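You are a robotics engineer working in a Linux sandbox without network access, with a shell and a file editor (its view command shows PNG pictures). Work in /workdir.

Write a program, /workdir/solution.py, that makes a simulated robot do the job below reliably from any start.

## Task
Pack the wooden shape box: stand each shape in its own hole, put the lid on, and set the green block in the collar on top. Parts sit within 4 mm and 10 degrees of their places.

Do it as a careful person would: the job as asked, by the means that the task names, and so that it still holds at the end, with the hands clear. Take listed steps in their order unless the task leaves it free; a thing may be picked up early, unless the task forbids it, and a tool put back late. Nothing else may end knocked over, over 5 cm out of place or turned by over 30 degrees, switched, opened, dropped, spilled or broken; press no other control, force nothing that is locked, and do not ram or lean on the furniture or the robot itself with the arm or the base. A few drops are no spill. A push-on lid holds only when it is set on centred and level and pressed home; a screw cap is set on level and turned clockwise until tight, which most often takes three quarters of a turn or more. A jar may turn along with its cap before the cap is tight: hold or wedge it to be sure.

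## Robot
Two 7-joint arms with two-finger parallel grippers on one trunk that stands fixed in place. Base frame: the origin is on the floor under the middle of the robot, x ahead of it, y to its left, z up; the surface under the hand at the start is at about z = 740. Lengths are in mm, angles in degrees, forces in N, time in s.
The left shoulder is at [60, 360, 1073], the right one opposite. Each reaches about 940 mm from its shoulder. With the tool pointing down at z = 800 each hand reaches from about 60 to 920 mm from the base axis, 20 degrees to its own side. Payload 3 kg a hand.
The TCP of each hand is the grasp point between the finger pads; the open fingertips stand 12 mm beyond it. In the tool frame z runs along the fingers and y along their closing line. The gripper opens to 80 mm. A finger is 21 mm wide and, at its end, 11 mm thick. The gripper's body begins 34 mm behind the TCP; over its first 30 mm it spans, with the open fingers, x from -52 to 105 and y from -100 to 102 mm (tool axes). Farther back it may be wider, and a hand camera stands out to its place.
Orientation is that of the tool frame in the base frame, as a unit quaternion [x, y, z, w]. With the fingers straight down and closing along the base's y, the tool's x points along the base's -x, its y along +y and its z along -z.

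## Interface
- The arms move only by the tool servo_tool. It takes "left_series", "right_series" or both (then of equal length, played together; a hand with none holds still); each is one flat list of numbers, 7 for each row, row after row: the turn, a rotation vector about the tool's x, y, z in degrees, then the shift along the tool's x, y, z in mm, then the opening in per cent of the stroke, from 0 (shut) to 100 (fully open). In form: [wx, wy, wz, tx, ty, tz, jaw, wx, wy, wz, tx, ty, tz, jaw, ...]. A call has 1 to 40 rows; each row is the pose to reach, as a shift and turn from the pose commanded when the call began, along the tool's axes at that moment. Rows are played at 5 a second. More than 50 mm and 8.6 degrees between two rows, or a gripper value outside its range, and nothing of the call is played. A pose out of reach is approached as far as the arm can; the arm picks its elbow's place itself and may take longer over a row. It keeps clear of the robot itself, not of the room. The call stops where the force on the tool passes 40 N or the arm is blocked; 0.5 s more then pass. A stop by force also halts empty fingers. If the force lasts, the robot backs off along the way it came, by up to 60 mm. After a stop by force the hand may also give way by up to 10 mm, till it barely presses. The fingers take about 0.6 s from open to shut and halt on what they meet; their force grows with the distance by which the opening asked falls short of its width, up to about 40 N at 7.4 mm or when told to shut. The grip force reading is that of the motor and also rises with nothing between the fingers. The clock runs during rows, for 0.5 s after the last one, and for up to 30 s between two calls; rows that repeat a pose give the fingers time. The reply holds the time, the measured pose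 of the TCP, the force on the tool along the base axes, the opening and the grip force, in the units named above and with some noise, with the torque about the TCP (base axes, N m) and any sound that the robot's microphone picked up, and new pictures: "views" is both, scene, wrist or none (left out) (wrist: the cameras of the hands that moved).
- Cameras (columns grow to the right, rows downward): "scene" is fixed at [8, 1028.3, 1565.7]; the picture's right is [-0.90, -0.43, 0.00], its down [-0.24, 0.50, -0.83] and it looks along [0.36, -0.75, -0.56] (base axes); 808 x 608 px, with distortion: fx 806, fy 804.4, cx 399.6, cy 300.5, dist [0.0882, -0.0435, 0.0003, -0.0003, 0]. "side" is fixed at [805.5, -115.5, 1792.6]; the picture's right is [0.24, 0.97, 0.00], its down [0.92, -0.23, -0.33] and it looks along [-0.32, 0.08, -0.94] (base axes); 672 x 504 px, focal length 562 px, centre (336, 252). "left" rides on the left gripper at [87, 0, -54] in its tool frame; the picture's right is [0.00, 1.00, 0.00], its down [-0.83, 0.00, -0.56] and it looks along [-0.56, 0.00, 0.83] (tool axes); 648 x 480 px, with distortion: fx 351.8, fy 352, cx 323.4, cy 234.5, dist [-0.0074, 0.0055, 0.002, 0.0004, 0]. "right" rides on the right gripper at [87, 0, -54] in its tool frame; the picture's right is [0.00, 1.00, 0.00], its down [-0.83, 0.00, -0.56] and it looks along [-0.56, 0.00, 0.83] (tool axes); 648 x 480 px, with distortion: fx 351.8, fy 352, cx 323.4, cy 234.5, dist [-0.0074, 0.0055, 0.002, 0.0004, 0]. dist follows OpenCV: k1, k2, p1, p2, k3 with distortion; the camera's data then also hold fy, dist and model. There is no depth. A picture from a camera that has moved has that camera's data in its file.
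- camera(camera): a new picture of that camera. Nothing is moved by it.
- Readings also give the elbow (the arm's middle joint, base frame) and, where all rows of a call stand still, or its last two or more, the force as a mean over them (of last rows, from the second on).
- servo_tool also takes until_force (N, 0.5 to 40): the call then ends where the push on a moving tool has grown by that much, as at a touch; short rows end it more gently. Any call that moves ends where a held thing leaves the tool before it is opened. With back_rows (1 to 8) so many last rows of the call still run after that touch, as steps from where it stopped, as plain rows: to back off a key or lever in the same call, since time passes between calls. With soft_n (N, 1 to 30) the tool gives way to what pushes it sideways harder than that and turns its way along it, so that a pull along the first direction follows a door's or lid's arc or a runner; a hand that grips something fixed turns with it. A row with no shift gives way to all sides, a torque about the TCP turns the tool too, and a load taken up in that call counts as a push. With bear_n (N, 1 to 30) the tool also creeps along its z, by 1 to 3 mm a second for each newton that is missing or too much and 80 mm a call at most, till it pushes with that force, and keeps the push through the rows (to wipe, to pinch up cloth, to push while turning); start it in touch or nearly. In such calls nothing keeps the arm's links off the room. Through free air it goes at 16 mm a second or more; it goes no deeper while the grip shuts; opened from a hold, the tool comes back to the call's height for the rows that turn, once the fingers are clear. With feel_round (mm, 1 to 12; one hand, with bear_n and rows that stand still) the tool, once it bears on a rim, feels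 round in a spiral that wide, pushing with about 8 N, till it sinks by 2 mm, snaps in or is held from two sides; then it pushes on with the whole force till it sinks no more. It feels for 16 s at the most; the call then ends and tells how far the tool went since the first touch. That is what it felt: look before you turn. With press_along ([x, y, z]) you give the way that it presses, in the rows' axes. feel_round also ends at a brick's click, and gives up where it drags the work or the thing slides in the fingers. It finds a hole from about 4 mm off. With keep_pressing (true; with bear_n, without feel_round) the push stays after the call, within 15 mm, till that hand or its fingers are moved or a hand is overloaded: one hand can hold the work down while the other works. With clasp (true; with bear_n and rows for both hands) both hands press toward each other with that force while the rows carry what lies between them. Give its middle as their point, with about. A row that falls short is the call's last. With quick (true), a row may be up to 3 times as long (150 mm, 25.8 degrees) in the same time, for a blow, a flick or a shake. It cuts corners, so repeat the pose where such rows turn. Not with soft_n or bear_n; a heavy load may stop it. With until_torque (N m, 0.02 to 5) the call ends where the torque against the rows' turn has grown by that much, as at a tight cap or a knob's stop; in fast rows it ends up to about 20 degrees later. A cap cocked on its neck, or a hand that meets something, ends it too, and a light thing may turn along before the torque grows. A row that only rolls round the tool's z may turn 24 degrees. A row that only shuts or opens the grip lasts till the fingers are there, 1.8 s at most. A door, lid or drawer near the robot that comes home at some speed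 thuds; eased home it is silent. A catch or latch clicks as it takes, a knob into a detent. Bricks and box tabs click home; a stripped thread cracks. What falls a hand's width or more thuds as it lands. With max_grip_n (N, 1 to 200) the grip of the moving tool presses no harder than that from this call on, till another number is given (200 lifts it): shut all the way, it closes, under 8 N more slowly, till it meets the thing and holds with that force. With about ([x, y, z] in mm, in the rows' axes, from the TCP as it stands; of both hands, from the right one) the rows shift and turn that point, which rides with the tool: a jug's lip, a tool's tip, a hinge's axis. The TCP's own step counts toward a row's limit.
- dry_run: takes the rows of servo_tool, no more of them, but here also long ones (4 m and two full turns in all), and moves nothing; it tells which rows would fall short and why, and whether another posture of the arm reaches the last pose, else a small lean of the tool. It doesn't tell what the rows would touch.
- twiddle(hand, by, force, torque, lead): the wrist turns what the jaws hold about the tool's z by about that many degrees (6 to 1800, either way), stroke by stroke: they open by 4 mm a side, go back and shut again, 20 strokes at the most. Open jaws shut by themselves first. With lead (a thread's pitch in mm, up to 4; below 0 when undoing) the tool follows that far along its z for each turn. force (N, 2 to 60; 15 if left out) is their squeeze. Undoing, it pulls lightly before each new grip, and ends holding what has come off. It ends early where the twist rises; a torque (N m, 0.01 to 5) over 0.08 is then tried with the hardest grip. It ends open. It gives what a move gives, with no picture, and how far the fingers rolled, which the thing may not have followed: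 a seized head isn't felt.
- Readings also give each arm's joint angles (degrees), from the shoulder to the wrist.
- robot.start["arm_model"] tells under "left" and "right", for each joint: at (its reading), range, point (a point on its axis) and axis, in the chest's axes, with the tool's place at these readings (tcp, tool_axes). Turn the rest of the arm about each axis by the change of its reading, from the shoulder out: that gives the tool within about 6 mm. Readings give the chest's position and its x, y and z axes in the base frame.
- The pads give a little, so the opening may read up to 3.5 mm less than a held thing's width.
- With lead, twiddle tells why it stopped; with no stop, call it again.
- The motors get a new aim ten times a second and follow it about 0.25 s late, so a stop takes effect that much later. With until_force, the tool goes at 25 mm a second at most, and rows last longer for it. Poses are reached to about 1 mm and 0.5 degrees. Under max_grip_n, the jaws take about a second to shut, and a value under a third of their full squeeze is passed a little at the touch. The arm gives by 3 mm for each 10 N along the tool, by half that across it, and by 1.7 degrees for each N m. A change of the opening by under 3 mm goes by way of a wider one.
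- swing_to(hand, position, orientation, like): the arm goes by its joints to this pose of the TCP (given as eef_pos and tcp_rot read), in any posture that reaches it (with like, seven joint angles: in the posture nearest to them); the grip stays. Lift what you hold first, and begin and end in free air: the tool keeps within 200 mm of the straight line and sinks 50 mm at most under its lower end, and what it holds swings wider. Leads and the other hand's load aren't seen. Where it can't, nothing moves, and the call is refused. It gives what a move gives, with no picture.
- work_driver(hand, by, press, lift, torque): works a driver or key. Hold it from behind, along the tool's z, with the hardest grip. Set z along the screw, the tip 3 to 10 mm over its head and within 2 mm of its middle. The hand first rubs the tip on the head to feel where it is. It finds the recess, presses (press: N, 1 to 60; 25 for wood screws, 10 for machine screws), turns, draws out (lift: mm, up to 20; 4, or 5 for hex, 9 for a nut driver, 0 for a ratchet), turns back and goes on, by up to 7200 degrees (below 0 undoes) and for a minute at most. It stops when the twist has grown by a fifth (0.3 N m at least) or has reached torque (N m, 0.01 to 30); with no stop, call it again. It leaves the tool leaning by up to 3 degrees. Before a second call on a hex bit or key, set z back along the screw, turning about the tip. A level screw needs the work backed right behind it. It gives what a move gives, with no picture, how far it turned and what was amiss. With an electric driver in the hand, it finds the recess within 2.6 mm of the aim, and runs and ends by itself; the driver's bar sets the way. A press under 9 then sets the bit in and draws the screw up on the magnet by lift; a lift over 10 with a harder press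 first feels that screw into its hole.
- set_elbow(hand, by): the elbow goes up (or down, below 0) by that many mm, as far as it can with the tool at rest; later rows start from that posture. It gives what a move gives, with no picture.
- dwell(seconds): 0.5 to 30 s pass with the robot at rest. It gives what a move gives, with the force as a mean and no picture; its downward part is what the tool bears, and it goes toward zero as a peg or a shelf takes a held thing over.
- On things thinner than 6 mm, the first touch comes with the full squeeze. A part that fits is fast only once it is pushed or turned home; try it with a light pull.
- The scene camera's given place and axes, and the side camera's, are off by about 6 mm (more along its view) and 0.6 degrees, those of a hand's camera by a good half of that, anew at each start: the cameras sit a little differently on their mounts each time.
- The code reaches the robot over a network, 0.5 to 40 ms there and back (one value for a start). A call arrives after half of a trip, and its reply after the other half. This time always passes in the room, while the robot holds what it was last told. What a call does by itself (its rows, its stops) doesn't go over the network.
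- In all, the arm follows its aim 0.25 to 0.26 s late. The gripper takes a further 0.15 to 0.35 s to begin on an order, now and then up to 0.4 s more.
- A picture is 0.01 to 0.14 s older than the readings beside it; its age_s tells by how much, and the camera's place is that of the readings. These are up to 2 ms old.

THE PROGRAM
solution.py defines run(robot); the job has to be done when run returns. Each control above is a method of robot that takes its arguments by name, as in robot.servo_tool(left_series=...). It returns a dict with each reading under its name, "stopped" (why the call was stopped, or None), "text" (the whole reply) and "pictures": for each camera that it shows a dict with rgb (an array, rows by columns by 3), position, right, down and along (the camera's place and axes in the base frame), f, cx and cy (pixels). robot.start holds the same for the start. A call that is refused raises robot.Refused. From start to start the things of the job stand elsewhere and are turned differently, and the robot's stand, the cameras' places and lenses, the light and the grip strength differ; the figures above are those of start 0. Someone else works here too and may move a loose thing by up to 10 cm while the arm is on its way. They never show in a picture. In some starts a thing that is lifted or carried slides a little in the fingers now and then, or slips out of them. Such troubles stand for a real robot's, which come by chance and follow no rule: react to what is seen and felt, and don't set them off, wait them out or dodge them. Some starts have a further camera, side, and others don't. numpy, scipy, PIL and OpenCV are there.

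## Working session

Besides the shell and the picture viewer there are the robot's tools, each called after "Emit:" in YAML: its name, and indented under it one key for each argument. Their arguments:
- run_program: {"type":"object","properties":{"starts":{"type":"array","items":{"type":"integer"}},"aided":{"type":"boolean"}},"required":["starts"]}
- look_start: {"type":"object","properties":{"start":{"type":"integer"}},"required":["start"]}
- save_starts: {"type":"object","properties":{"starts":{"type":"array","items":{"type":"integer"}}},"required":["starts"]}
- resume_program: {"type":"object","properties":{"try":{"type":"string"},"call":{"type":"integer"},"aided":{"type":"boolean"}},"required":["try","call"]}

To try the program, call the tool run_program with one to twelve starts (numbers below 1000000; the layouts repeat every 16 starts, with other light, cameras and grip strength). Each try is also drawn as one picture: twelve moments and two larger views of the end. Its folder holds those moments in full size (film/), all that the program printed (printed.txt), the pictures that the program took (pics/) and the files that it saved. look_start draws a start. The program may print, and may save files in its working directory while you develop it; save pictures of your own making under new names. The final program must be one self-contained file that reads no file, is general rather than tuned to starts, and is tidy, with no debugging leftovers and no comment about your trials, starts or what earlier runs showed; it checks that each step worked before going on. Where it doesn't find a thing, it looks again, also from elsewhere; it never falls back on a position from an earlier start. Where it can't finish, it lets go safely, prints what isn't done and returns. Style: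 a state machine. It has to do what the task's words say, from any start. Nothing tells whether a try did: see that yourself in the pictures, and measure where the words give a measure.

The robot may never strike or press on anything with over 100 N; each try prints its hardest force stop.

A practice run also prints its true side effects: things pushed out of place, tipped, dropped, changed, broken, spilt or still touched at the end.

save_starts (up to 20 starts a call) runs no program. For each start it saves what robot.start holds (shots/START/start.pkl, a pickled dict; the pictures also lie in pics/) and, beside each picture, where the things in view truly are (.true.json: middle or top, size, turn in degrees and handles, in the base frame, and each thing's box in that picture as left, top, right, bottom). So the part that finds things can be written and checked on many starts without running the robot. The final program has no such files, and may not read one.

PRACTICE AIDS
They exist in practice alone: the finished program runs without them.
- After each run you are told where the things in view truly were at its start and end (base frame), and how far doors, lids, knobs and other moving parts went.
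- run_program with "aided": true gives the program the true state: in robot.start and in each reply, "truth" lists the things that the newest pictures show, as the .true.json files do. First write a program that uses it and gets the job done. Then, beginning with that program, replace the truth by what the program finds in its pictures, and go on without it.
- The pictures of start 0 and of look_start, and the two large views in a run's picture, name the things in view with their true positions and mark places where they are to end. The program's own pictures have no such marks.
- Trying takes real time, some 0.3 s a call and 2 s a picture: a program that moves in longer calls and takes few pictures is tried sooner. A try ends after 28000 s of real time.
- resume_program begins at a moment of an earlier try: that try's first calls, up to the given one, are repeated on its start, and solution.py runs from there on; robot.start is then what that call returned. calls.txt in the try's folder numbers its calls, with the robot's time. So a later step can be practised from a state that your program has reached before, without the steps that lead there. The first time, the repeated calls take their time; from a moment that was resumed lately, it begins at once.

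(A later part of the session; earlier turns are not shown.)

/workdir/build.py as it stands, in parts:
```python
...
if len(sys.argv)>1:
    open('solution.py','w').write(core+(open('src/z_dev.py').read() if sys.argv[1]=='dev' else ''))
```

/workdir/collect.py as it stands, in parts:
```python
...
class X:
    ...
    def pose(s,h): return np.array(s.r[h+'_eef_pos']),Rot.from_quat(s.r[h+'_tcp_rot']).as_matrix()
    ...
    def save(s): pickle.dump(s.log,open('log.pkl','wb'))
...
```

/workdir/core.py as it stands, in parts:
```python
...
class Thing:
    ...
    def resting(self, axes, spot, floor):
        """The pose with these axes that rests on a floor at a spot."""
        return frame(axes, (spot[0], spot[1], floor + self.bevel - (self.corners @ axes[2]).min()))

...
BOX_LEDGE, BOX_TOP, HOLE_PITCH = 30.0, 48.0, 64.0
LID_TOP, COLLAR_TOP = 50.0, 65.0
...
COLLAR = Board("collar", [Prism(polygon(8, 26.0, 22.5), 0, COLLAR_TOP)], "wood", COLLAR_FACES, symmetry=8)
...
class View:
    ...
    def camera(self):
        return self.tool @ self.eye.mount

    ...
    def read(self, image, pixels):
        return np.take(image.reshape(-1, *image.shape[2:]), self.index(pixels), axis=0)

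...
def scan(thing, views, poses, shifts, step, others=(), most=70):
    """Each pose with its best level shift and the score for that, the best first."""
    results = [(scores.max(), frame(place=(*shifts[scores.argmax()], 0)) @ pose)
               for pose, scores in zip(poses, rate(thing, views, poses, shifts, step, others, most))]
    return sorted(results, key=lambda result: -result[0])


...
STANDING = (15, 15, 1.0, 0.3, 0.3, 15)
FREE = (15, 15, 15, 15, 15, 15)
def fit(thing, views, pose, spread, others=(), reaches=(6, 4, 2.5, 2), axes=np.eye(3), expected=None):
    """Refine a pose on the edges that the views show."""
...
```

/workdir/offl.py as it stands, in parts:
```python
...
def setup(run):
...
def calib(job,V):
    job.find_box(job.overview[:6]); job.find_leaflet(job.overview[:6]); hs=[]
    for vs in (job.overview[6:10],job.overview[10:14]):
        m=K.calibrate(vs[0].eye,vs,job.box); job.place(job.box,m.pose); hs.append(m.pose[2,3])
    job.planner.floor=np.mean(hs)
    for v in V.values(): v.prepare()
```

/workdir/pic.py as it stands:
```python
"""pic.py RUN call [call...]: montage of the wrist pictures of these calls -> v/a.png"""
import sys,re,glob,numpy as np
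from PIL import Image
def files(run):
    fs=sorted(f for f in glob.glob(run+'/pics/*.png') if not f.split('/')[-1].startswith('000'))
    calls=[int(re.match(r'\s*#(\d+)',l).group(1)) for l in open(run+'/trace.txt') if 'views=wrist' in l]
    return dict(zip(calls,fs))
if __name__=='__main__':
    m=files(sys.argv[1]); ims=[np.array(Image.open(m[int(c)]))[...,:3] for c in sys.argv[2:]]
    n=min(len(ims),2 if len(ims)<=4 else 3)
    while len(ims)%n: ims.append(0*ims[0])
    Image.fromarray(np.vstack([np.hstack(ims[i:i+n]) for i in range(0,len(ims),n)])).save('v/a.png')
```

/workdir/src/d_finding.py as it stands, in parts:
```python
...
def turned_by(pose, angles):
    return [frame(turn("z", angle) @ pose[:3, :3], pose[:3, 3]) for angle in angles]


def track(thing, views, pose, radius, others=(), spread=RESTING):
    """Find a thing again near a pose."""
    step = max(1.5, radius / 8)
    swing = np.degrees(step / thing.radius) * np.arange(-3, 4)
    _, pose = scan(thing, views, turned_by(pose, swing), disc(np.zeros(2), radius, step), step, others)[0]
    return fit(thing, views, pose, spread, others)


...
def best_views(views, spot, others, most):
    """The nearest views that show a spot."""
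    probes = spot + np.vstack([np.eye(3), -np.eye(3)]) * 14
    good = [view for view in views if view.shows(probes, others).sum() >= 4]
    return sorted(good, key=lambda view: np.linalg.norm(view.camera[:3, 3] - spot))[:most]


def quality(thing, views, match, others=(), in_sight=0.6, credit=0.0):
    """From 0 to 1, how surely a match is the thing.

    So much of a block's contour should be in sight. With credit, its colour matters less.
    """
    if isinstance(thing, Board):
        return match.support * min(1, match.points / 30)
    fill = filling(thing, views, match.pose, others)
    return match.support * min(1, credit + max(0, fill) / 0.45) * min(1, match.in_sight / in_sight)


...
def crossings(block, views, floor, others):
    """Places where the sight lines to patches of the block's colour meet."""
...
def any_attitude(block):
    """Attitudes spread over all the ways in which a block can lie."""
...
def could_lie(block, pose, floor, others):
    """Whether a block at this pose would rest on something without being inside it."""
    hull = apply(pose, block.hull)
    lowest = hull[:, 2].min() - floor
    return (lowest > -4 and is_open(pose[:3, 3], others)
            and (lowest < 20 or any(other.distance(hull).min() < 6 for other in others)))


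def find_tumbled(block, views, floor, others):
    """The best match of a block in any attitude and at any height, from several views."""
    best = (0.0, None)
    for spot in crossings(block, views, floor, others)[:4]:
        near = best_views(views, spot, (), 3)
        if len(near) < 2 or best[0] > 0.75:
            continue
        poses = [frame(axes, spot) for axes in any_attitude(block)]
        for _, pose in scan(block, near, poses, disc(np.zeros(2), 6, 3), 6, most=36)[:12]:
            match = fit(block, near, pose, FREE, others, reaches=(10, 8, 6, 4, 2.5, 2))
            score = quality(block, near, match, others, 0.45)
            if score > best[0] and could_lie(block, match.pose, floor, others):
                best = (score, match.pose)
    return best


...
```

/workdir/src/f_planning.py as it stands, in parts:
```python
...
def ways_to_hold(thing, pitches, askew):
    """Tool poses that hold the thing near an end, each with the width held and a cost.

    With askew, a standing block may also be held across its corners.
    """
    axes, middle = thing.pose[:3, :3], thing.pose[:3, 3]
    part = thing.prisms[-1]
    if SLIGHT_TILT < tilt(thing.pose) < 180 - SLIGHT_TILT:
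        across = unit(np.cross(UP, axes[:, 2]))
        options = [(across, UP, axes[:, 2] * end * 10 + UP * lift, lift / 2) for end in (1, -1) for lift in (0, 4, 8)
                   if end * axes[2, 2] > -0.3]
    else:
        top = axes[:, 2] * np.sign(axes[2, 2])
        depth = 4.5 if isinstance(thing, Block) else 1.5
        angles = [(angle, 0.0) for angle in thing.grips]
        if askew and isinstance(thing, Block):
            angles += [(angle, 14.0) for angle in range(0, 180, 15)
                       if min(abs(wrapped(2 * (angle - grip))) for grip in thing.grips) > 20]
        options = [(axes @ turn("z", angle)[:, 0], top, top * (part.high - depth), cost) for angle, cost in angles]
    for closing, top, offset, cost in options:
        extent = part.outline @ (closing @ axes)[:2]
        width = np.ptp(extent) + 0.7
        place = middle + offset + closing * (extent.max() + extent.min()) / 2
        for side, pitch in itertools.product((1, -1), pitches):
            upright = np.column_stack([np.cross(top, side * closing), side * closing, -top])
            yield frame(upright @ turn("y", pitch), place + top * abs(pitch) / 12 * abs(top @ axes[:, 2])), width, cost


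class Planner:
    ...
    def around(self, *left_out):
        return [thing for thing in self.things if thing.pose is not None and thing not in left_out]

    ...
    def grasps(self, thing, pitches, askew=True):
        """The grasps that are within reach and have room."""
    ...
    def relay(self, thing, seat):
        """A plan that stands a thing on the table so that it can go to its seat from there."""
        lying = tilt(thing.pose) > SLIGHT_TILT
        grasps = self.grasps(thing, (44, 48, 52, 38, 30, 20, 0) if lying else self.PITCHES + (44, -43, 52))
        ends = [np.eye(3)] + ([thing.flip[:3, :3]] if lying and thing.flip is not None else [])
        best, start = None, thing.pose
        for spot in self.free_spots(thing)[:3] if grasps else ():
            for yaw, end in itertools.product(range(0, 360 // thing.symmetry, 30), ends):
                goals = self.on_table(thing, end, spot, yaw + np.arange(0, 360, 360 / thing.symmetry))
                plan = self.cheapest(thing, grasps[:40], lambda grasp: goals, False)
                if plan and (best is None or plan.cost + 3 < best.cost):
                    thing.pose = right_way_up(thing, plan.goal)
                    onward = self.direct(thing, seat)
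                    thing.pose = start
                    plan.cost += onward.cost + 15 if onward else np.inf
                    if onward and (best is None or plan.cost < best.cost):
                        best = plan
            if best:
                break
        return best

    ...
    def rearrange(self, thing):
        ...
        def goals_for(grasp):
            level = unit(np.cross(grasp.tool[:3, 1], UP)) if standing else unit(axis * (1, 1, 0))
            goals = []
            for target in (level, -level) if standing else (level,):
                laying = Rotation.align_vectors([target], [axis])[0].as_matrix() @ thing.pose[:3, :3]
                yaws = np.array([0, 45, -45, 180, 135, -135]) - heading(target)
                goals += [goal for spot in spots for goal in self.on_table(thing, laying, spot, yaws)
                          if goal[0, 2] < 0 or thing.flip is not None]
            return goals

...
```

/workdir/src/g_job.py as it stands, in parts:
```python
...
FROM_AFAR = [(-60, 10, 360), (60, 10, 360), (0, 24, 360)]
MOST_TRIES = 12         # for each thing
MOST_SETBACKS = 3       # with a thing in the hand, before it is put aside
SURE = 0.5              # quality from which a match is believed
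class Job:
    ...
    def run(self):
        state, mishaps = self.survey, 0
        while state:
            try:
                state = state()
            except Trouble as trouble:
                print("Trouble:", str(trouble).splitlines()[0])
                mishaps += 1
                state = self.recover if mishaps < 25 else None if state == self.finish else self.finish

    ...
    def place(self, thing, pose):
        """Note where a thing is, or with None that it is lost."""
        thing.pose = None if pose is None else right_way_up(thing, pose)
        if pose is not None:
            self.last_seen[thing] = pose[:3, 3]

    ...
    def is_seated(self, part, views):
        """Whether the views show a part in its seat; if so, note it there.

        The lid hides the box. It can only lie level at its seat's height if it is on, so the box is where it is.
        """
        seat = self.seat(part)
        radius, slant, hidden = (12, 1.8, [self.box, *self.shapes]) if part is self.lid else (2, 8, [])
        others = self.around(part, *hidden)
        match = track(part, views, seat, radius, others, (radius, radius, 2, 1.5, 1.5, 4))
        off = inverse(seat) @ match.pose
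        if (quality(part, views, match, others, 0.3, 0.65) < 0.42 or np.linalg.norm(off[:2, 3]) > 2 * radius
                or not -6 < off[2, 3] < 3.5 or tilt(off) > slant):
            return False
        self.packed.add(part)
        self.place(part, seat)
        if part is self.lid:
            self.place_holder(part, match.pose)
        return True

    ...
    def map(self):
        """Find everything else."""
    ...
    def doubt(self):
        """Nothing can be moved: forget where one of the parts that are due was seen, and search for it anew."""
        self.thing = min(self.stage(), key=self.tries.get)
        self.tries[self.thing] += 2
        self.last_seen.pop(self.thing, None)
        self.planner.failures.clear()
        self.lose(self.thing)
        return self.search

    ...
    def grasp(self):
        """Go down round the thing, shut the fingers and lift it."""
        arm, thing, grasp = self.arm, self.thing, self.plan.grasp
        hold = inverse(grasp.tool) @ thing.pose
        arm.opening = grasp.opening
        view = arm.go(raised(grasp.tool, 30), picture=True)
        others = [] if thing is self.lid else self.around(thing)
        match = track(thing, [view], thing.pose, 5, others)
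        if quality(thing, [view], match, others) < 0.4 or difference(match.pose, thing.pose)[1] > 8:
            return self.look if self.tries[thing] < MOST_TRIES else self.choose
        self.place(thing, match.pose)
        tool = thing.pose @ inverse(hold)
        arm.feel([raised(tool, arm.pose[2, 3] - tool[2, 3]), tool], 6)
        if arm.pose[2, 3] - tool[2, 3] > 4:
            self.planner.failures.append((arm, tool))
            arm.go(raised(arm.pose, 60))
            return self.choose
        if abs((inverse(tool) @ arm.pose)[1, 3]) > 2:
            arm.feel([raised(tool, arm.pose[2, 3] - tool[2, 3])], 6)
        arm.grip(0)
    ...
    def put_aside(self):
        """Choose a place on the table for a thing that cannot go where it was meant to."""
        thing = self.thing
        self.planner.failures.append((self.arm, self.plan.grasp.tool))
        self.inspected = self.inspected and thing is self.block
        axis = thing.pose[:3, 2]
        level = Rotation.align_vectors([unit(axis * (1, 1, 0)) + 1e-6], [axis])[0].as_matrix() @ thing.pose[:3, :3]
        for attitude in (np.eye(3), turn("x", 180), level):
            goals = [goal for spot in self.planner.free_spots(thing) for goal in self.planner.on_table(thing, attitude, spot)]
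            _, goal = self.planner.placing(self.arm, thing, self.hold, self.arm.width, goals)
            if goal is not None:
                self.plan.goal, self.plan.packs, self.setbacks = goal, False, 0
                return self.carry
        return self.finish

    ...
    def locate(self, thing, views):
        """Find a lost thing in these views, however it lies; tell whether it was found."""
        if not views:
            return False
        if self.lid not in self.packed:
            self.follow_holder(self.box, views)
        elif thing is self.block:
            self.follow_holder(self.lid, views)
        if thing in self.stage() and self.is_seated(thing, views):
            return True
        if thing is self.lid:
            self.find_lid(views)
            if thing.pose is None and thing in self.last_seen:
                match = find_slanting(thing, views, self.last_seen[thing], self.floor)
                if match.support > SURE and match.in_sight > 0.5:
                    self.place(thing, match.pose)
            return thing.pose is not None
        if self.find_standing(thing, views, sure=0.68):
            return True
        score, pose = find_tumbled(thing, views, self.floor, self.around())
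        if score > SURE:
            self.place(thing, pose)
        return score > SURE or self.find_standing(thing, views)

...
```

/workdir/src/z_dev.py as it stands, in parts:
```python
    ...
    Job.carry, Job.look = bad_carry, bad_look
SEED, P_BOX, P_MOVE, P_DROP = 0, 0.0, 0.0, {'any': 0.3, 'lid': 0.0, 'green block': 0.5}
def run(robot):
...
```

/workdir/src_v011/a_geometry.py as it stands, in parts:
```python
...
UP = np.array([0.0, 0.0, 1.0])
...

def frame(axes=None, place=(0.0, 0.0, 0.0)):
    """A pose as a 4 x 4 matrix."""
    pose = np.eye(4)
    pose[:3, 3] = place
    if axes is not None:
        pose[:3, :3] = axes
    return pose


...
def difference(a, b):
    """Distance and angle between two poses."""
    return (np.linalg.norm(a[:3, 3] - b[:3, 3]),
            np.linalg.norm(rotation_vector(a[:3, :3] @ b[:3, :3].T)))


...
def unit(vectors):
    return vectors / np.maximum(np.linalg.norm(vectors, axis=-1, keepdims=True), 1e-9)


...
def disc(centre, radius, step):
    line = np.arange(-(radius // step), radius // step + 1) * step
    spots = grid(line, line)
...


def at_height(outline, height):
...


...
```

```bash
cd /workdir && cat > tr.sh <<'E'
#!/bin/bash
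# tr.sh RUN 'from pattern' [lines]: compact trace from the first match on
awk -v p="$2" '$0~p{f=1} f' runs/$1/trace.txt | sed -E 's/ [0-9]+MB//; s/views=wrist/v/; s/; the commanded pose.*//; s/stopped in row ([0-9]+) \((left|right) hand\):/stop\1/; s/the force on the tool changed by as much as was asked/touch/; s/\.0\b//g; s/, /,/g' | if [ -z "$4" ]; then grep -vE '^  #|  holder True|  hold (0\.[6-9]|1)'; else cat; fi | head -${3:-40} | cut -c1-150
E
chmod +x tr.sh; ./tr.sh 012_start64 'SABOTAGE drop green' 30; echo ------; ./tr.sh 012_start68 'LOOK lid' 45
```

```text
SABOTAGE drop green block 8 15
RECOVER green block 156s
CHOOSE green block 156s
SEARCH green block 156s
  seated green block False q 0.05 sup 0.10 n 31 [1.5,-0.5,-2.4,-8.6,0.2]
  located True [539,-110,760,36,0] truth (260,[539,-110,760],-54,0)
CHOOSE green block 158s
  plan green block left packs 12.39 pick [539,-110,775,-99,10,0] put [593,24,856,0,10,0] w 33.31 46.31
LOOK green block 159s
  thing True q 0.73 sup 0.90 n 31 [539.66,-109.14,759.65,36.22,0]
  plan green block left packs 6.93 pick [540,-109,775,-99,10,0] put [593,24,856,0,10,0] w 33.31 46.31
GRASP green block 160s
LOOK green block 160s
  thing True q 0.73 sup 0.90 n 31 [539.64,-109.03,759.65,35.96,0]
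  plan green block left packs 6.92 pick [540,-109,775,-99,10,0] put [593,24,856,0,10,0] w 33.31 46.31
GRASP green block 162s
LOOK green block 162s
  thing True q 0.68 sup 0.84 n 31 [539.51,-109.15,759.65,35.51,0]
  plan green block left packs 6.93 pick [540,-109,775,-99,10,0] put [593,24,856,0,10,0] w 33.31 46.31
GRASP green block 164s
LOOK green block 164s
  thing True q 0.76 sup 0.91 n 32 [539.59,-109.13,759.65,36.87,0]
  plan green block left packs 6.94 pick [540,-109,775,-98,10,0] put [593,24,856,0,10,0] w 33.31 46.31
GRASP green block 166s
LOOK green block 166s
  thing True q 0.76 sup 0.88 n 33 [539.44,-109.32,759.65,36.03,0]
  plan green block left packs 6.94 pick [539,-109,775,-99,10,0] put [593,24,856,0,10,0] w 33.31 46.31
GRASP green block 167s
LOOK green block 168s
  thing True q 0.76 sup 0.91 n 32 [539.41,-109.29,759.65,35.97,0]
------
LOOK lid 154s
  thing True q 1.00 sup 1.00 n 202 [452.13,458.45,739.85,76.89,0]
  plan lid left packs 0.03 pick [452,458,803,32,-0,-0] put [595,175,833,-135,-0,0] w 48.74 61.74
GRASP lid 155s
TROUBLE stop9 the held thing left the tool
RECOVER lid 155s
CHOOSE lid 155s
SEARCH lid 155s
  seated lid True q 0.44 sup 0.44 n 144 [0,-0,0,-0,0]
  located True [591,172,767,-90,1] truth (197,[452,459,772],167,0)
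CHOOSE lid 156s
  plan green block right packs 3.21 pick [687,-232,775,-21,0,-0] put [590,172,852,0,-1,-0] w 33.31 46.31
LOOK green block 156s
  thing True q 0.91 sup 0.91 n 64 [686.98,-232.56,759.85,20.47,0]
  plan green block right packs 0.35 pick [687,-233,775,-25,0,-0] put [590,172,852,0,-1,-0] w 33.31 46.31
GRASP green block 157s
CARRY green block 158s
  holder False [590.97,172.11,766.96,-89.68,0.79]
SEEK_BOX green block 159s
CARRY green block 163s
  holder False [590.97,172.11,766.96,-89.68,0.79]
SEEK_BOX green block 164s
CARRY green block 168s
  holder False [590.97,172.11,766.96,-89.68,0.79]
SEEK_BOX green block 168s
CARRY green block 172s
PUT_ASIDE green block 172s
CARRY green block 172s
SET_DOWN green block 172s
RELEASE green block 172s
  thing True q 0.92 sup 0.92 n 64 [449.66,-90.63,759.86,29.14,0]
CHOOSE green block 173s
  plan green block right packs 0.3 pick [450,-91,775,-16,0,-0] put [590,172,852,0,-1,-0] w 33.31 46.31
LOOK green block 173s
  thing True q 0.89 sup 0.89 n 64 [449.24,-90.6,759.86,29.39,0]
  plan green block right packs 0.28 pick [449,-91,775,-16,0,-0] put [590,172,852,0,-1,-0] w 33.31 46.31
GRASP green block 174s
CARRY green block 174s
  holder False [590.97,172.11,766.96,-89.68,0.79]
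SEEK_BOX green block 175s
CARRY green block 178s
  holder False [590.97,172.11,766.96,-89.68,0.79]
SEEK_BOX green block 180s
CARRY green block 184s
  holder False [590.97,172.11,766.96,-89.68,0.79]
```

```bash
cd /workdir && ./tr.sh 012_start64 'SABOTAGE drop green' 26 all | tail -14; echo -----; ./tr.sh 012_start77 'SABOTAGE drop square' 14;  ./tr.sh 012_start77 'DOUBT' 14
```

```text
  seated green block False q 0.05 sup 0.10 n 31 [1.5,-0.5,-2.4,-8.6,0.2]
  located True [539,-110,760,36,0] truth (260,[539,-110,760],-54,0)
CHOOSE green block 158s
  plan green block left packs 12.39 pick [539,-110,775,-99,10,0] put [593,24,856,0,10,0] w 33.31 46.31
LOOK green block 159s
  #262 r 660.1 [381,-479,1029.9] w 79.6 F [-0.6,0.8,0.3] 
  #264 l 666.3 [539.1,-108.7,859.1] w 47.4 F [-0.4,-1,0.4] v 
  thing True q 0.73 sup 0.90 n 31 [539.66,-109.14,759.65,36.22,0]
  plan green block left packs 6.93 pick [540,-109,775,-99,10,0] put [593,24,856,0,10,0] w 33.31 46.31
GRASP green block 160s
  #265 l 669.1 [540.2,-109.9,804.8] w 45.8 F [0.1,0.5,-0.5] v 
LOOK green block 160s
  #267 l 671.5 [539.6,-108.5,860.5] w 47.8 F [0.8,0.1,0.6] v 
  thing True q 0.73 sup 0.90 n 31 [539.64,-109.03,759.65,35.96,0]
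-----
SABOTAGE drop square 8 14
RECOVER square 112s
CHOOSE square 112s
SEARCH square 112s
  seated square False q 0.24 sup 0.37 n 105 [1,1.9,1.2,0.2,1.5]
  tumbled 0.79 [674.2,240.86,801.89,-59.8,87.89]
  located True [674,241,802,-60,88] truth (149,[674,241,802],-172,90)
CHOOSE square 120s
  plan oval left packs 1.77 pick [795,184,775,37,0,-0] put [581,225,805,-90,0,-0] w 31.3 44.3
LOOK oval 120s
  thing True q 0.86 sup 0.86 n 64 [795.23,184.45,760.19,37.29,0]
  plan oval left packs 0.05 pick [795,184,775,37,-0,0] put [581,225,805,-90,0,-0] w 31.3 44.3
GRASP oval 120s
CARRY oval 121s
DOUBT hexagon 144s
SEARCH square 144s
  seated square False q 0.27 sup 0.41 n 71 [4.2,-1.9,0.3,1.3,1.5]
  tumbled 0.6 [672.64,241.73,813.64,-172.17,85.06]
  located True [673,242,814,-172,85] truth (221,[674,241,802],-172,90)
CHOOSE square 159s
  plan square left TABLE 66.4 pick [671,252,823,99,44,0] put [452,98,771,-103,-41,0] w 35.25 48.25
LOOK square 161s
  thing False q 0.40 sup 0.40 n 60 [670.55,240.48,813.64,-172.21,85.06]
SEARCH square 161s
  seated square False q 0.14 sup 0.21 n 101 [-0.3,-0.8,-0.5,-18.1,1.4]
  tumbled 0.7 [674.43,241.48,802.72,-171.75,85.01]
  located True [674,241,803,-172,85] truth (229,[674,241,802],-172,90)
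CHOOSE square 175s
```

```bash
cd /workdir && python3 - <<'E'
import pic,numpy as np
from PIL import Image
a=pic.files('runs/012_start64'); b=pic.files('runs/012_start77')
print(sorted(b)[-25:])
ims=[a[264],a[265],b[149],b[221]]
ims=[np.array(Image.open(f))[...,:3] for f in ims]
Image.fromarray(np.vstack([np.hstack(ims[:2]),np.hstack(ims[2:])])).save('v/a.png')
E
./tr.sh 012_start77 'DOUBT' 50 | tail -36
```

```text
[203, 207, 209, 211, 213, 217, 219, 221, 223, 225, 227, 229, 231, 232, 236, 238, 240, 242, 244, 248, 250, 252, 256, 258, 260]
  tumbled 0.6 [672.64,241.73,813.64,-172.17,85.06]
  located True [673,242,814,-172,85] truth (221,[674,241,802],-172,90)
CHOOSE square 159s
  plan square left TABLE 66.4 pick [671,252,823,99,44,0] put [452,98,771,-103,-41,0] w 35.25 48.25
LOOK square 161s
  thing False q 0.40 sup 0.40 n 60 [670.55,240.48,813.64,-172.21,85.06]
SEARCH square 161s
  seated square False q 0.14 sup 0.21 n 101 [-0.3,-0.8,-0.5,-18.1,1.4]
  tumbled 0.7 [674.43,241.48,802.72,-171.75,85.01]
  located True [674,241,803,-172,85] truth (229,[674,241,802],-172,90)
CHOOSE square 175s
  plan square left TABLE 24.33 pick [673,251,812,-81,10,0] put [461,90,764,-180,5,0] w 30.82 43.82
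LOOK square 177s
  thing True q 0.55 sup 0.55 n 60 [674.46,241.22,802.72,-172.18,85.01]
  plan square left TABLE 24.19 pick [673,251,812,-82,10,0] put [461,90,764,-180,5,-0] w 30.82 43.82
GRASP square 180s
CHOOSE square 180s
  plan square left TABLE 38.25 pick [673,251,812,-81,10,0] put [461,90,764,-180,5,0] w 30.82 43.82
LOOK square 182s
  thing False q 0.47 sup 0.47 n 60 [674.66,241.14,802.72,-172.46,85.01]
SEARCH square 183s
  seated square False q 0.13 sup 0.20 n 105 [0.5,-0.3,0.3,-19.5,0.5]
  tumbled 0.68 [674.45,241.57,803.02,-171.58,85.21]
  located True [674,242,803,-172,85] truth (242,[674,241,802],-172,90)
CHOOSE square 190s
  plan square left TABLE 37.54 pick [673,251,812,-81,28,0] put [458,98,764,-135,23,0] w 31.08 44.08
LOOK square 193s
  thing True q 0.62 sup 0.62 n 60 [674.95,241.29,803.01,-173.12,85.21]
CHOOSE square 196s
DOUBT square 202s
SEARCH square 202s
  seated square False q 0.24 sup 0.37 n 83 [4.2,-2,1.7,-0.2,0.8]
  tumbled 0.63 [673.83,241.85,802.63,56.72,93.33]
  located True [674,242,803,57,87] truth (260,[674,241,802],-172,90)
CHOOSE square 214s
FINISH square 214s
```

View /workdir/v/a.png

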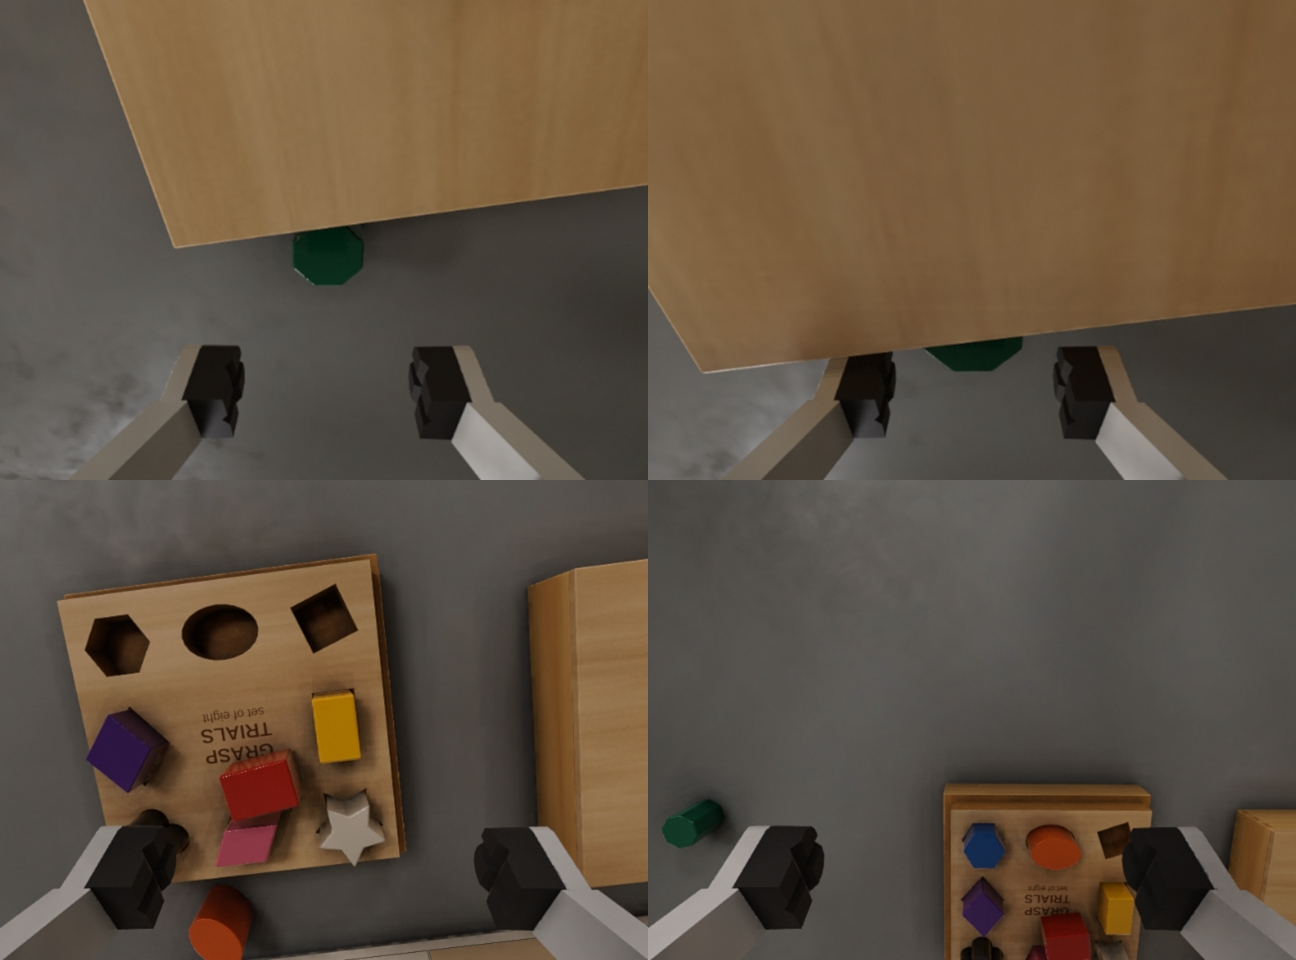

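```bash
cd /workdir && grep -h "seated lid" runs/01*/trace.txt | awk '{print $3,$5}' | sort | tr '\n' ';'; echo; grep -h -A2 "^LOOK lid" runs/01*/trace.txt | grep -oE "thing \w+ q [0-9.]+" | sort | tr '\n' ';'; echo;  python3 - <<'E'
def sub(f,a,b):
    s=open(f).read(); assert s.count(a)==1,(f,a,s.count(a)); open(f,'w').write(s.replace(a,b))
G='src/g_job.py'; D='src/d_finding.py'; F='src/f_planning.py'
sub(D,'''    if isinstance(thing, Board):
        return match.support * min(1, match.points / 30)
''','''    if isinstance(thing, Board):
        collar = fit(COLLAR, views, match.pose, (1, 1, 1, 0.1, 0.1, 1), reaches=(2, 2))
        return min(match.support * min(1, match.points / 30), 1.3 * collar.support)
''')
sub(D,'''    """From 0 to 1, how surely a match is the thing.

    So much of a block's contour should be in sight. With credit, its colour matters less.
''','''    """From 0 to 1, how surely a match is the thing.

    The lid is told from the box by its collar. Of a block, so much of the contour should be in sight;
    with credit, its colour matters less.
''')
sub(D,'''def find_tumbled(block, views, floor, others):
    """The best match of a block in any attitude and at any height, from several views."""
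    best = (0.0, None)
    for spot in crossings(block, views, floor, others)[:4]:
        near = best_views(views, spot, (), 3)
        if len(near) < 2 or best[0] > 0.75:
            continue
        poses = [frame(axes, spot) for axes in any_attitude(block)]
        for _, pose in scan(block, near, poses, disc(np.zeros(2), 6, 3), 6, most=36)[:12]:
            match = fit(block, near, pose, FREE, others, reaches=(10, 8, 6, 4, 2.5, 2))
            score = quality(block, near, match, others, 0.45)
            if score > best[0] and could_lie(block, match.pose, floor, others):
                best = (score, match.pose)
    return best
''','''def settled(block, pose, floor):
    """The nearest pose in which a block lies on one of its faces on the table, the open box or the closed one."""
    outline = at_height(cv2.convexHull(block.prisms[0].outline.astype(np.float32))[:, 0], 0)
    faces = np.vstack([UP, -UP, unit(np.cross(np.roll(outline, -1, axis=0) - outline, UP))]) @ pose[:3, :3].T
    axes = swing(faces[faces[:, 2].argmin()], -UP) @ pose[:3, :3]
    return min((block.resting(axes, pose[:, 3], floor + level) for level in (0, BOX_TOP, BOX_LEDGE + LID_TOP)),
               key=lambda flat: abs(flat[2, 3] - pose[2, 3]))


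def find_tumbled(block, views, floor, others):
    """The best match of a block in any attitude and at any height, from several close views."""
    best = (0.0, None)
    for spot in crossings(block, views, floor, others)[:4]:
        near = [view for view in best_views(views, spot, (), 3) if np.linalg.norm(view.camera[:3, 3] - spot) < 330]
        if len(near) < 2 or best[0] > 0.75:
            continue
        poses = [frame(axes, spot) for axes in any_attitude(block)]
        for _, pose in scan(block, near, poses, disc(np.zeros(2), 6, 3), 6, most=36)[:12]:
            free = fit(block, near, pose, FREE, others, reaches=(10, 8, 6, 4, 2.5, 2))
            flat = fit(block, near, settled(block, free.pose, floor), STANDING, others)
            for match, bonus in ((free, 0), (flat, 0.06)):
                score = quality(block, near, match, others, 0.45) + bonus
                if score > best[0] and could_lie(block, match.pose, floor, others):
                    best = (score, match.pose)
    return best
''')
sub(D,'''    swing = np.degrees(step / thing.radius) * np.arange(-3, 4)
    _, pose = scan(thing, views, turned_by(pose, swing)''','''    angles = np.degrees(step / thing.radius) * np.arange(-3, 4)
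    _, pose = scan(thing, views, turned_by(pose, angles)''')
sub('src/a_geometry.py','''def frame(axes''','''def swing(vector, target):
    """The smallest rotation that turns a vector toward a target."""
    return Rotation.align_vectors([target], [vector])[0].as_matrix()


def frame(axes''')
sub(F,'laying = Rotation.align_vectors([target], [axis])[0].as_matrix() @ thing.pose[:3, :3]','laying = swing(axis, target) @ thing.pose[:3, :3]')
sub(G,'level = Rotation.align_vectors([unit(axis * (1, 1, 0)) + 1e-6], [axis])[0].as_matrix() @ thing.pose[:3, :3]','level = swing(axis, axis * (1, 1, 0) + 1e-6) @ thing.pose[:3, :3]')
sub(F,'''    With askew, a standing block may also be held across its corners.
''','''    With askew, a standing block may also be held across its corners, and a lying one by its two ends.
''')
sub(F,'''        options = [(across, UP, axes[:, 2] * end * 10 + UP * lift, lift / 2) for end in (1, -1) for lift in (0, 4, 8)
                   if end * axes[2, 2] > -0.3]
''','''        options = [(across, UP, axes[:, 2] * along + UP * lift, lift / 2 + 3 * (abs(along) != 10))
                   for along in (10, -10, 17, -17, 0) for lift in (0, 4, 8, 13) if along * axes[2, 2] > -3]
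        if askew and abs(axes[2, 2]) < 0.35:
            options += [(np.cross(across, UP), UP, across * aside + UP * lift, 6 + lift / 2 + abs(aside) / 2)
                        for aside in (0, 7, -7) for lift in (0, 6, 12)]
''')
sub(F,'''        extent = part.outline @ (closing @ axes)[:2]
''','''        extent = np.vstack([at_height(part.outline, z) for z in (part.low, part.high)]) @ (closing @ axes)
''')
sub(F,'''        grasps = self.grasps(thing, (44, 48, 52, 38, 30, 20, 0) if lying else self.PITCHES + (44, -43, 52))
''','''        grasps = self.grasps(thing, (44, 48, 52, 38, 30) if lying else self.PITCHES + (44, -43, 52), not lying)
''')
sub(G,'''        if quality(thing, [view], match, others) < 0.4 or difference(match.pose, thing.pose)[1] > 8:
            return self.look if self.tries[thing] < MOST_TRIES else self.choose
        self.place(thing, match.pose)
''','''        if quality(thing, [view], match, others) > 0.4 and difference(match.pose, thing.pose)[1] < 8:
            self.place(thing, match.pose)
        elif match.in_sight > 0.45:
            self.planner.failures.append((arm, grasp.tool))
            return self.look if self.tries[thing] < MOST_TRIES else self.choose
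''')
sub(G,'''            except Trouble as trouble:
                print("A view''','''            except Trouble as trouble:
                if self.hold is not None:
                    raise
                print("A view''')
sub(G,'MOST_TRIES = 12 ','MOST_TRIES = 20 ')
sub(G,'self.tries[self.thing] += 2','self.tries[self.thing] += 3')
sub(G,'''        radius, slant, hidden = (12, 1.8, [self.box, *self.shapes]) if part is self.lid else (2, 8, [])
        others = self.around(part, *hidden)
''','''        radius, slant, sure = (12, 1.8, 0.55) if part is self.lid else (2, 8, 0.42)
        others = self.around(self.box, *self.parts) if part is self.lid else self.around(part)
''')
sub(G,'others, 0.3, 0.65) < 0.42','others, 0.3, 0.65) < sure')
sub(G,'if match.support > SURE and match.in_sight > 0.5:','if quality(thing, views, match) > SURE and match.in_sight > 0.5:')
E
python3 build.py dev; export OMP_NUM_THREADS=1; cat > t22.py <<'E'
from offl import *
import glob
def one(run):
    job,V=setup(run); calib(job,V); o=[]; last=None; st=None
    for l in open(run+'/trace.txt'):
        m=re.match(r'\s*#(\d+) .*wrist',l)
        if m: last=int(m.group(1))
        m=re.match(r'([A-Z_]+) (.*?) ?\d+s',l)
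        if m: st=m.group(1)
        if 'seated lid' in l:
            vs=[V[last]] if st!='SEARCH' else [V[k] for k in sorted(V) if k<=last][-3:]
            seat=job.seat(job.lid); m=K.track(job.lid,vs,seat,12,[job.leaflet],(12,12,2,1.5,1.5,4))
            c=K.fit(K.COLLAR,vs,m.pose,(1,1,1,.1,.1,1),reaches=(2,2))
            o.append('%s %.2f/%.2f'%(st[:4],m.support,c.support))
    print(run,o,flush=True)
from multiprocessing import Pool
cv2.setNumThreads(1)
with Pool(2) as p: p.map(one,['runs/012_start68','runs/010_start49','runs/010_start43','runs/011_start50','runs/011_start55','runs/011_start56','runs/011_start61','runs/011_start62','runs/010_start37','runs/010_start38'])
E
python3 t22.py
```

```text
False 0.39;True 0.44;True 0.82;True 0.84;True 0.84;True 0.84;True 0.86;True 0.87;True 0.87;True 0.88;True 0.88;True 0.88;True 0.88;True 0.89;True 0.89;True 0.90;True 0.90;True 0.91;True 0.95;True 0.95;True 0.96;True 0.96;True 0.96;True 0.98;True 0.99;True 0.99;True 0.99;True 0.99;True 1.00;True 1.00;True 1.00;
thing True q 0.97;thing True q 0.98;thing True q 0.98;thing True q 0.99;thing True q 1.00;thing True q 1.00;thing True q 1.00;thing True q 1.00;thing True q 1.00;thing True q 1.00;thing True q 1.00;thing True q 1.00;thing True q 1.00;thing True q 1.00;thing True q 1.00;thing True q 1.00;thing True q 1.00;
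runs/012_start68 ['SEAR 0.47/0.00']
runs/010_start43 ['RELE 0.91/0.81', 'CONF 0.72/0.31']
runs/011_start50 ['RELE 1.00/0.99', 'CONF 0.73/0.39']
runs/010_start49 ['SEAR 0.45/0.00', 'RELE 0.87/0.73', 'CONF 0.76/0.41']
runs/011_start61 ['RELE 0.98/0.96', 'CONF 0.76/0.43']
runs/011_start55 ['RELE 0.95/0.90', 'CONF 0.76/0.43']
runs/011_start62 ['RELE 0.98/0.96', 'CONF 0.75/0.41']
runs/011_start56 ['RELE 0.99/0.97', 'CONF 0.74/0.38']
runs/010_start37 ['RELE 0.96/0.93', 'CONF 0.73/0.39']
runs/010_start38 ['RELE 1.00/0.98', 'CONF 0.71/0.41']
```

```bash
cd /workdir && python3 - <<'E'
def sub(f,a,b):
    s=open(f).read(); assert s.count(a)==1,(f,a,s.count(a)); open(f,'w').write(s.replace(a,b))
G='src/g_job.py'; D='src/d_finding.py'; Z='src/z_dev.py'
sub(D,'''        collar = fit(COLLAR, views, match.pose, (1, 1, 1, 0.1, 0.1, 1), reaches=(2, 2))
        return min(match.support * min(1, match.points / 30), 1.3 * collar.support)
''','''        collar = fit(COLLAR, views, match.pose, (1, 1, 1, 0.1, 0.1, 1), others, (2, 2))
        return match.support * min(1, match.points / 30) * min(1, collar.support / 0.35)
''')
sub(G,'''        others = self.around(self.box, *self.parts) if part is self.lid else self.around(part)
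''','''        others = self.around(part, self.box, *self.shapes) if part is self.lid else self.around(part)
''')
sub(Z,"SEED, P_BOX, P_MOVE, P_DROP = 0, 0.0, 0.0, {'any': 0.3, 'lid': 0.0, 'green block': 0.5}","SEED, P_BOX, P_MOVE, P_DROP = 0, 0.15, 0.25, {'any': 0.1, 'lid': 0.9, 'green block': 0.5}")
E
python3 build.py dev; ./tr.sh 012_start67 'SABOTAGE drop' 200 | grep -E 'SABO|TABLE|tumbled|located|False|DOUBT|ASIDE' | uniq | head -40
```

```text
SABOTAGE drop diamond 7 14
  seated diamond False q 0.27 sup 0.42 n 93 [2.4,-0.4,-2.2,-0.3,1.4]
  tumbled 0.72 [627.67,-134.43,754.86,68,89.9]
  located True [628,-134,755,68,90] truth (108,[627,-135,755],-110,90)
SABOTAGE drop oval 11 12
  located True [531,175,790,-90,0] truth (137,[531,175,790],178,0)
  plan diamond right TABLE 1.87 pick [619,-131,755,159,0,0] put [440,-120,756,180,-0,0] w 38.56 51.56
  plan diamond right TABLE 0.07 pick [617,-131,755,161,0,0] put [440,-120,756,180,-0,0] w 38.56 51.56
  plan diamond right TABLE 0.04 pick [454,-118,756,165,0,0] put [440,-120,756,180,-0,0] w 38.56 51.56
  plan diamond right TABLE 0.02 pick [454,-118,756,165,0,0] put [440,-120,756,180,-0,0] w 38.56 51.56
PUT_ASIDE diamond 140s
  thing False q 0.33 sup 0.33 n 64 [447.41,-121.31,759.8,29.72,0]
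  seated diamond False q 0.03 sup 0.20 n 5 [-0.2,1,-0,-5.2,0]
  tumbled 0.74 [451.12,-119.87,755.27,-107.15,88.88]
  located True [451,-120,755,-107,89] truth (184,[451,-120,755],74,90)
  plan diamond right TABLE 1.14 pick [461,-123,755,-16,0,0] put [440,-120,756,180,-1,0] w 38.37 51.37
  plan diamond right TABLE 0.4 pick [461,-122,755,-16,0,0] put [440,-120,756,180,-1,0] w 38.37 51.37
  plan diamond right TABLE 2.58 pick [445,-117,756,-13,0,0] put [440,-120,756,0,0,-0] w 38.37 51.37
  plan diamond right TABLE 0.01 pick [444,-116,756,-13,0,0] put [460,-120,756,180,-0,0] w 38.37 51.37
PUT_ASIDE diamond 170s
  thing False q 0.47 sup 0.47 n 64 [436.89,-118.75,759.79,139.46,0]
  seated diamond False q 0.07 sup 0.33 n 6 [1.6,0.4,-0,-7.6,0]
  tumbled 0.82 [443.54,-120.97,755.23,-78.62,88.73]
  located True [444,-121,755,-79,89] truth (218,[444,-121,755],-81,90)
  plan diamond right TABLE 0.87 pick [453,-119,755,10,0,0] put [440,-90,756,180,-1,0] w 36.51 49.51
  plan diamond right TABLE 0.46 pick [454,-119,755,9,0,0] put [440,-90,756,180,-1,0] w 36.51 49.51
PUT_ASIDE diamond 192s
  thing False q 0.33 sup 0.33 n 64 [446.77,-89.59,759.79,140.71,0]
  seated diamond False q 0.16 sup 0.24 n 45 [-1.1,1.3,-0.1,-6.7,0.1]
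  tumbled 0.77 [451.39,-91.77,754.71,-78.93,88.9]
  located True [451,-92,755,-79,89] truth (236,[451,-92,755],-81,90)
  plan diamond right TABLE 0.93 pick [442,-93,755,10,0,0] put [460,-90,756,180,-1,0] w 36.88 49.88
  plan diamond right TABLE 0.42 pick [442,-93,755,8,0,0] put [460,-90,756,180,-1,0] w 36.88 49.88
PUT_ASIDE diamond 217s
SABOTAGE drop green block 18 37
  seated green block False q 0.00 sup 0.00 n 0 [0,-1.5,0,-9.8,0]
  located True [634,-35,760,27,0] truth (298,[634,-35,760],162,0)
```

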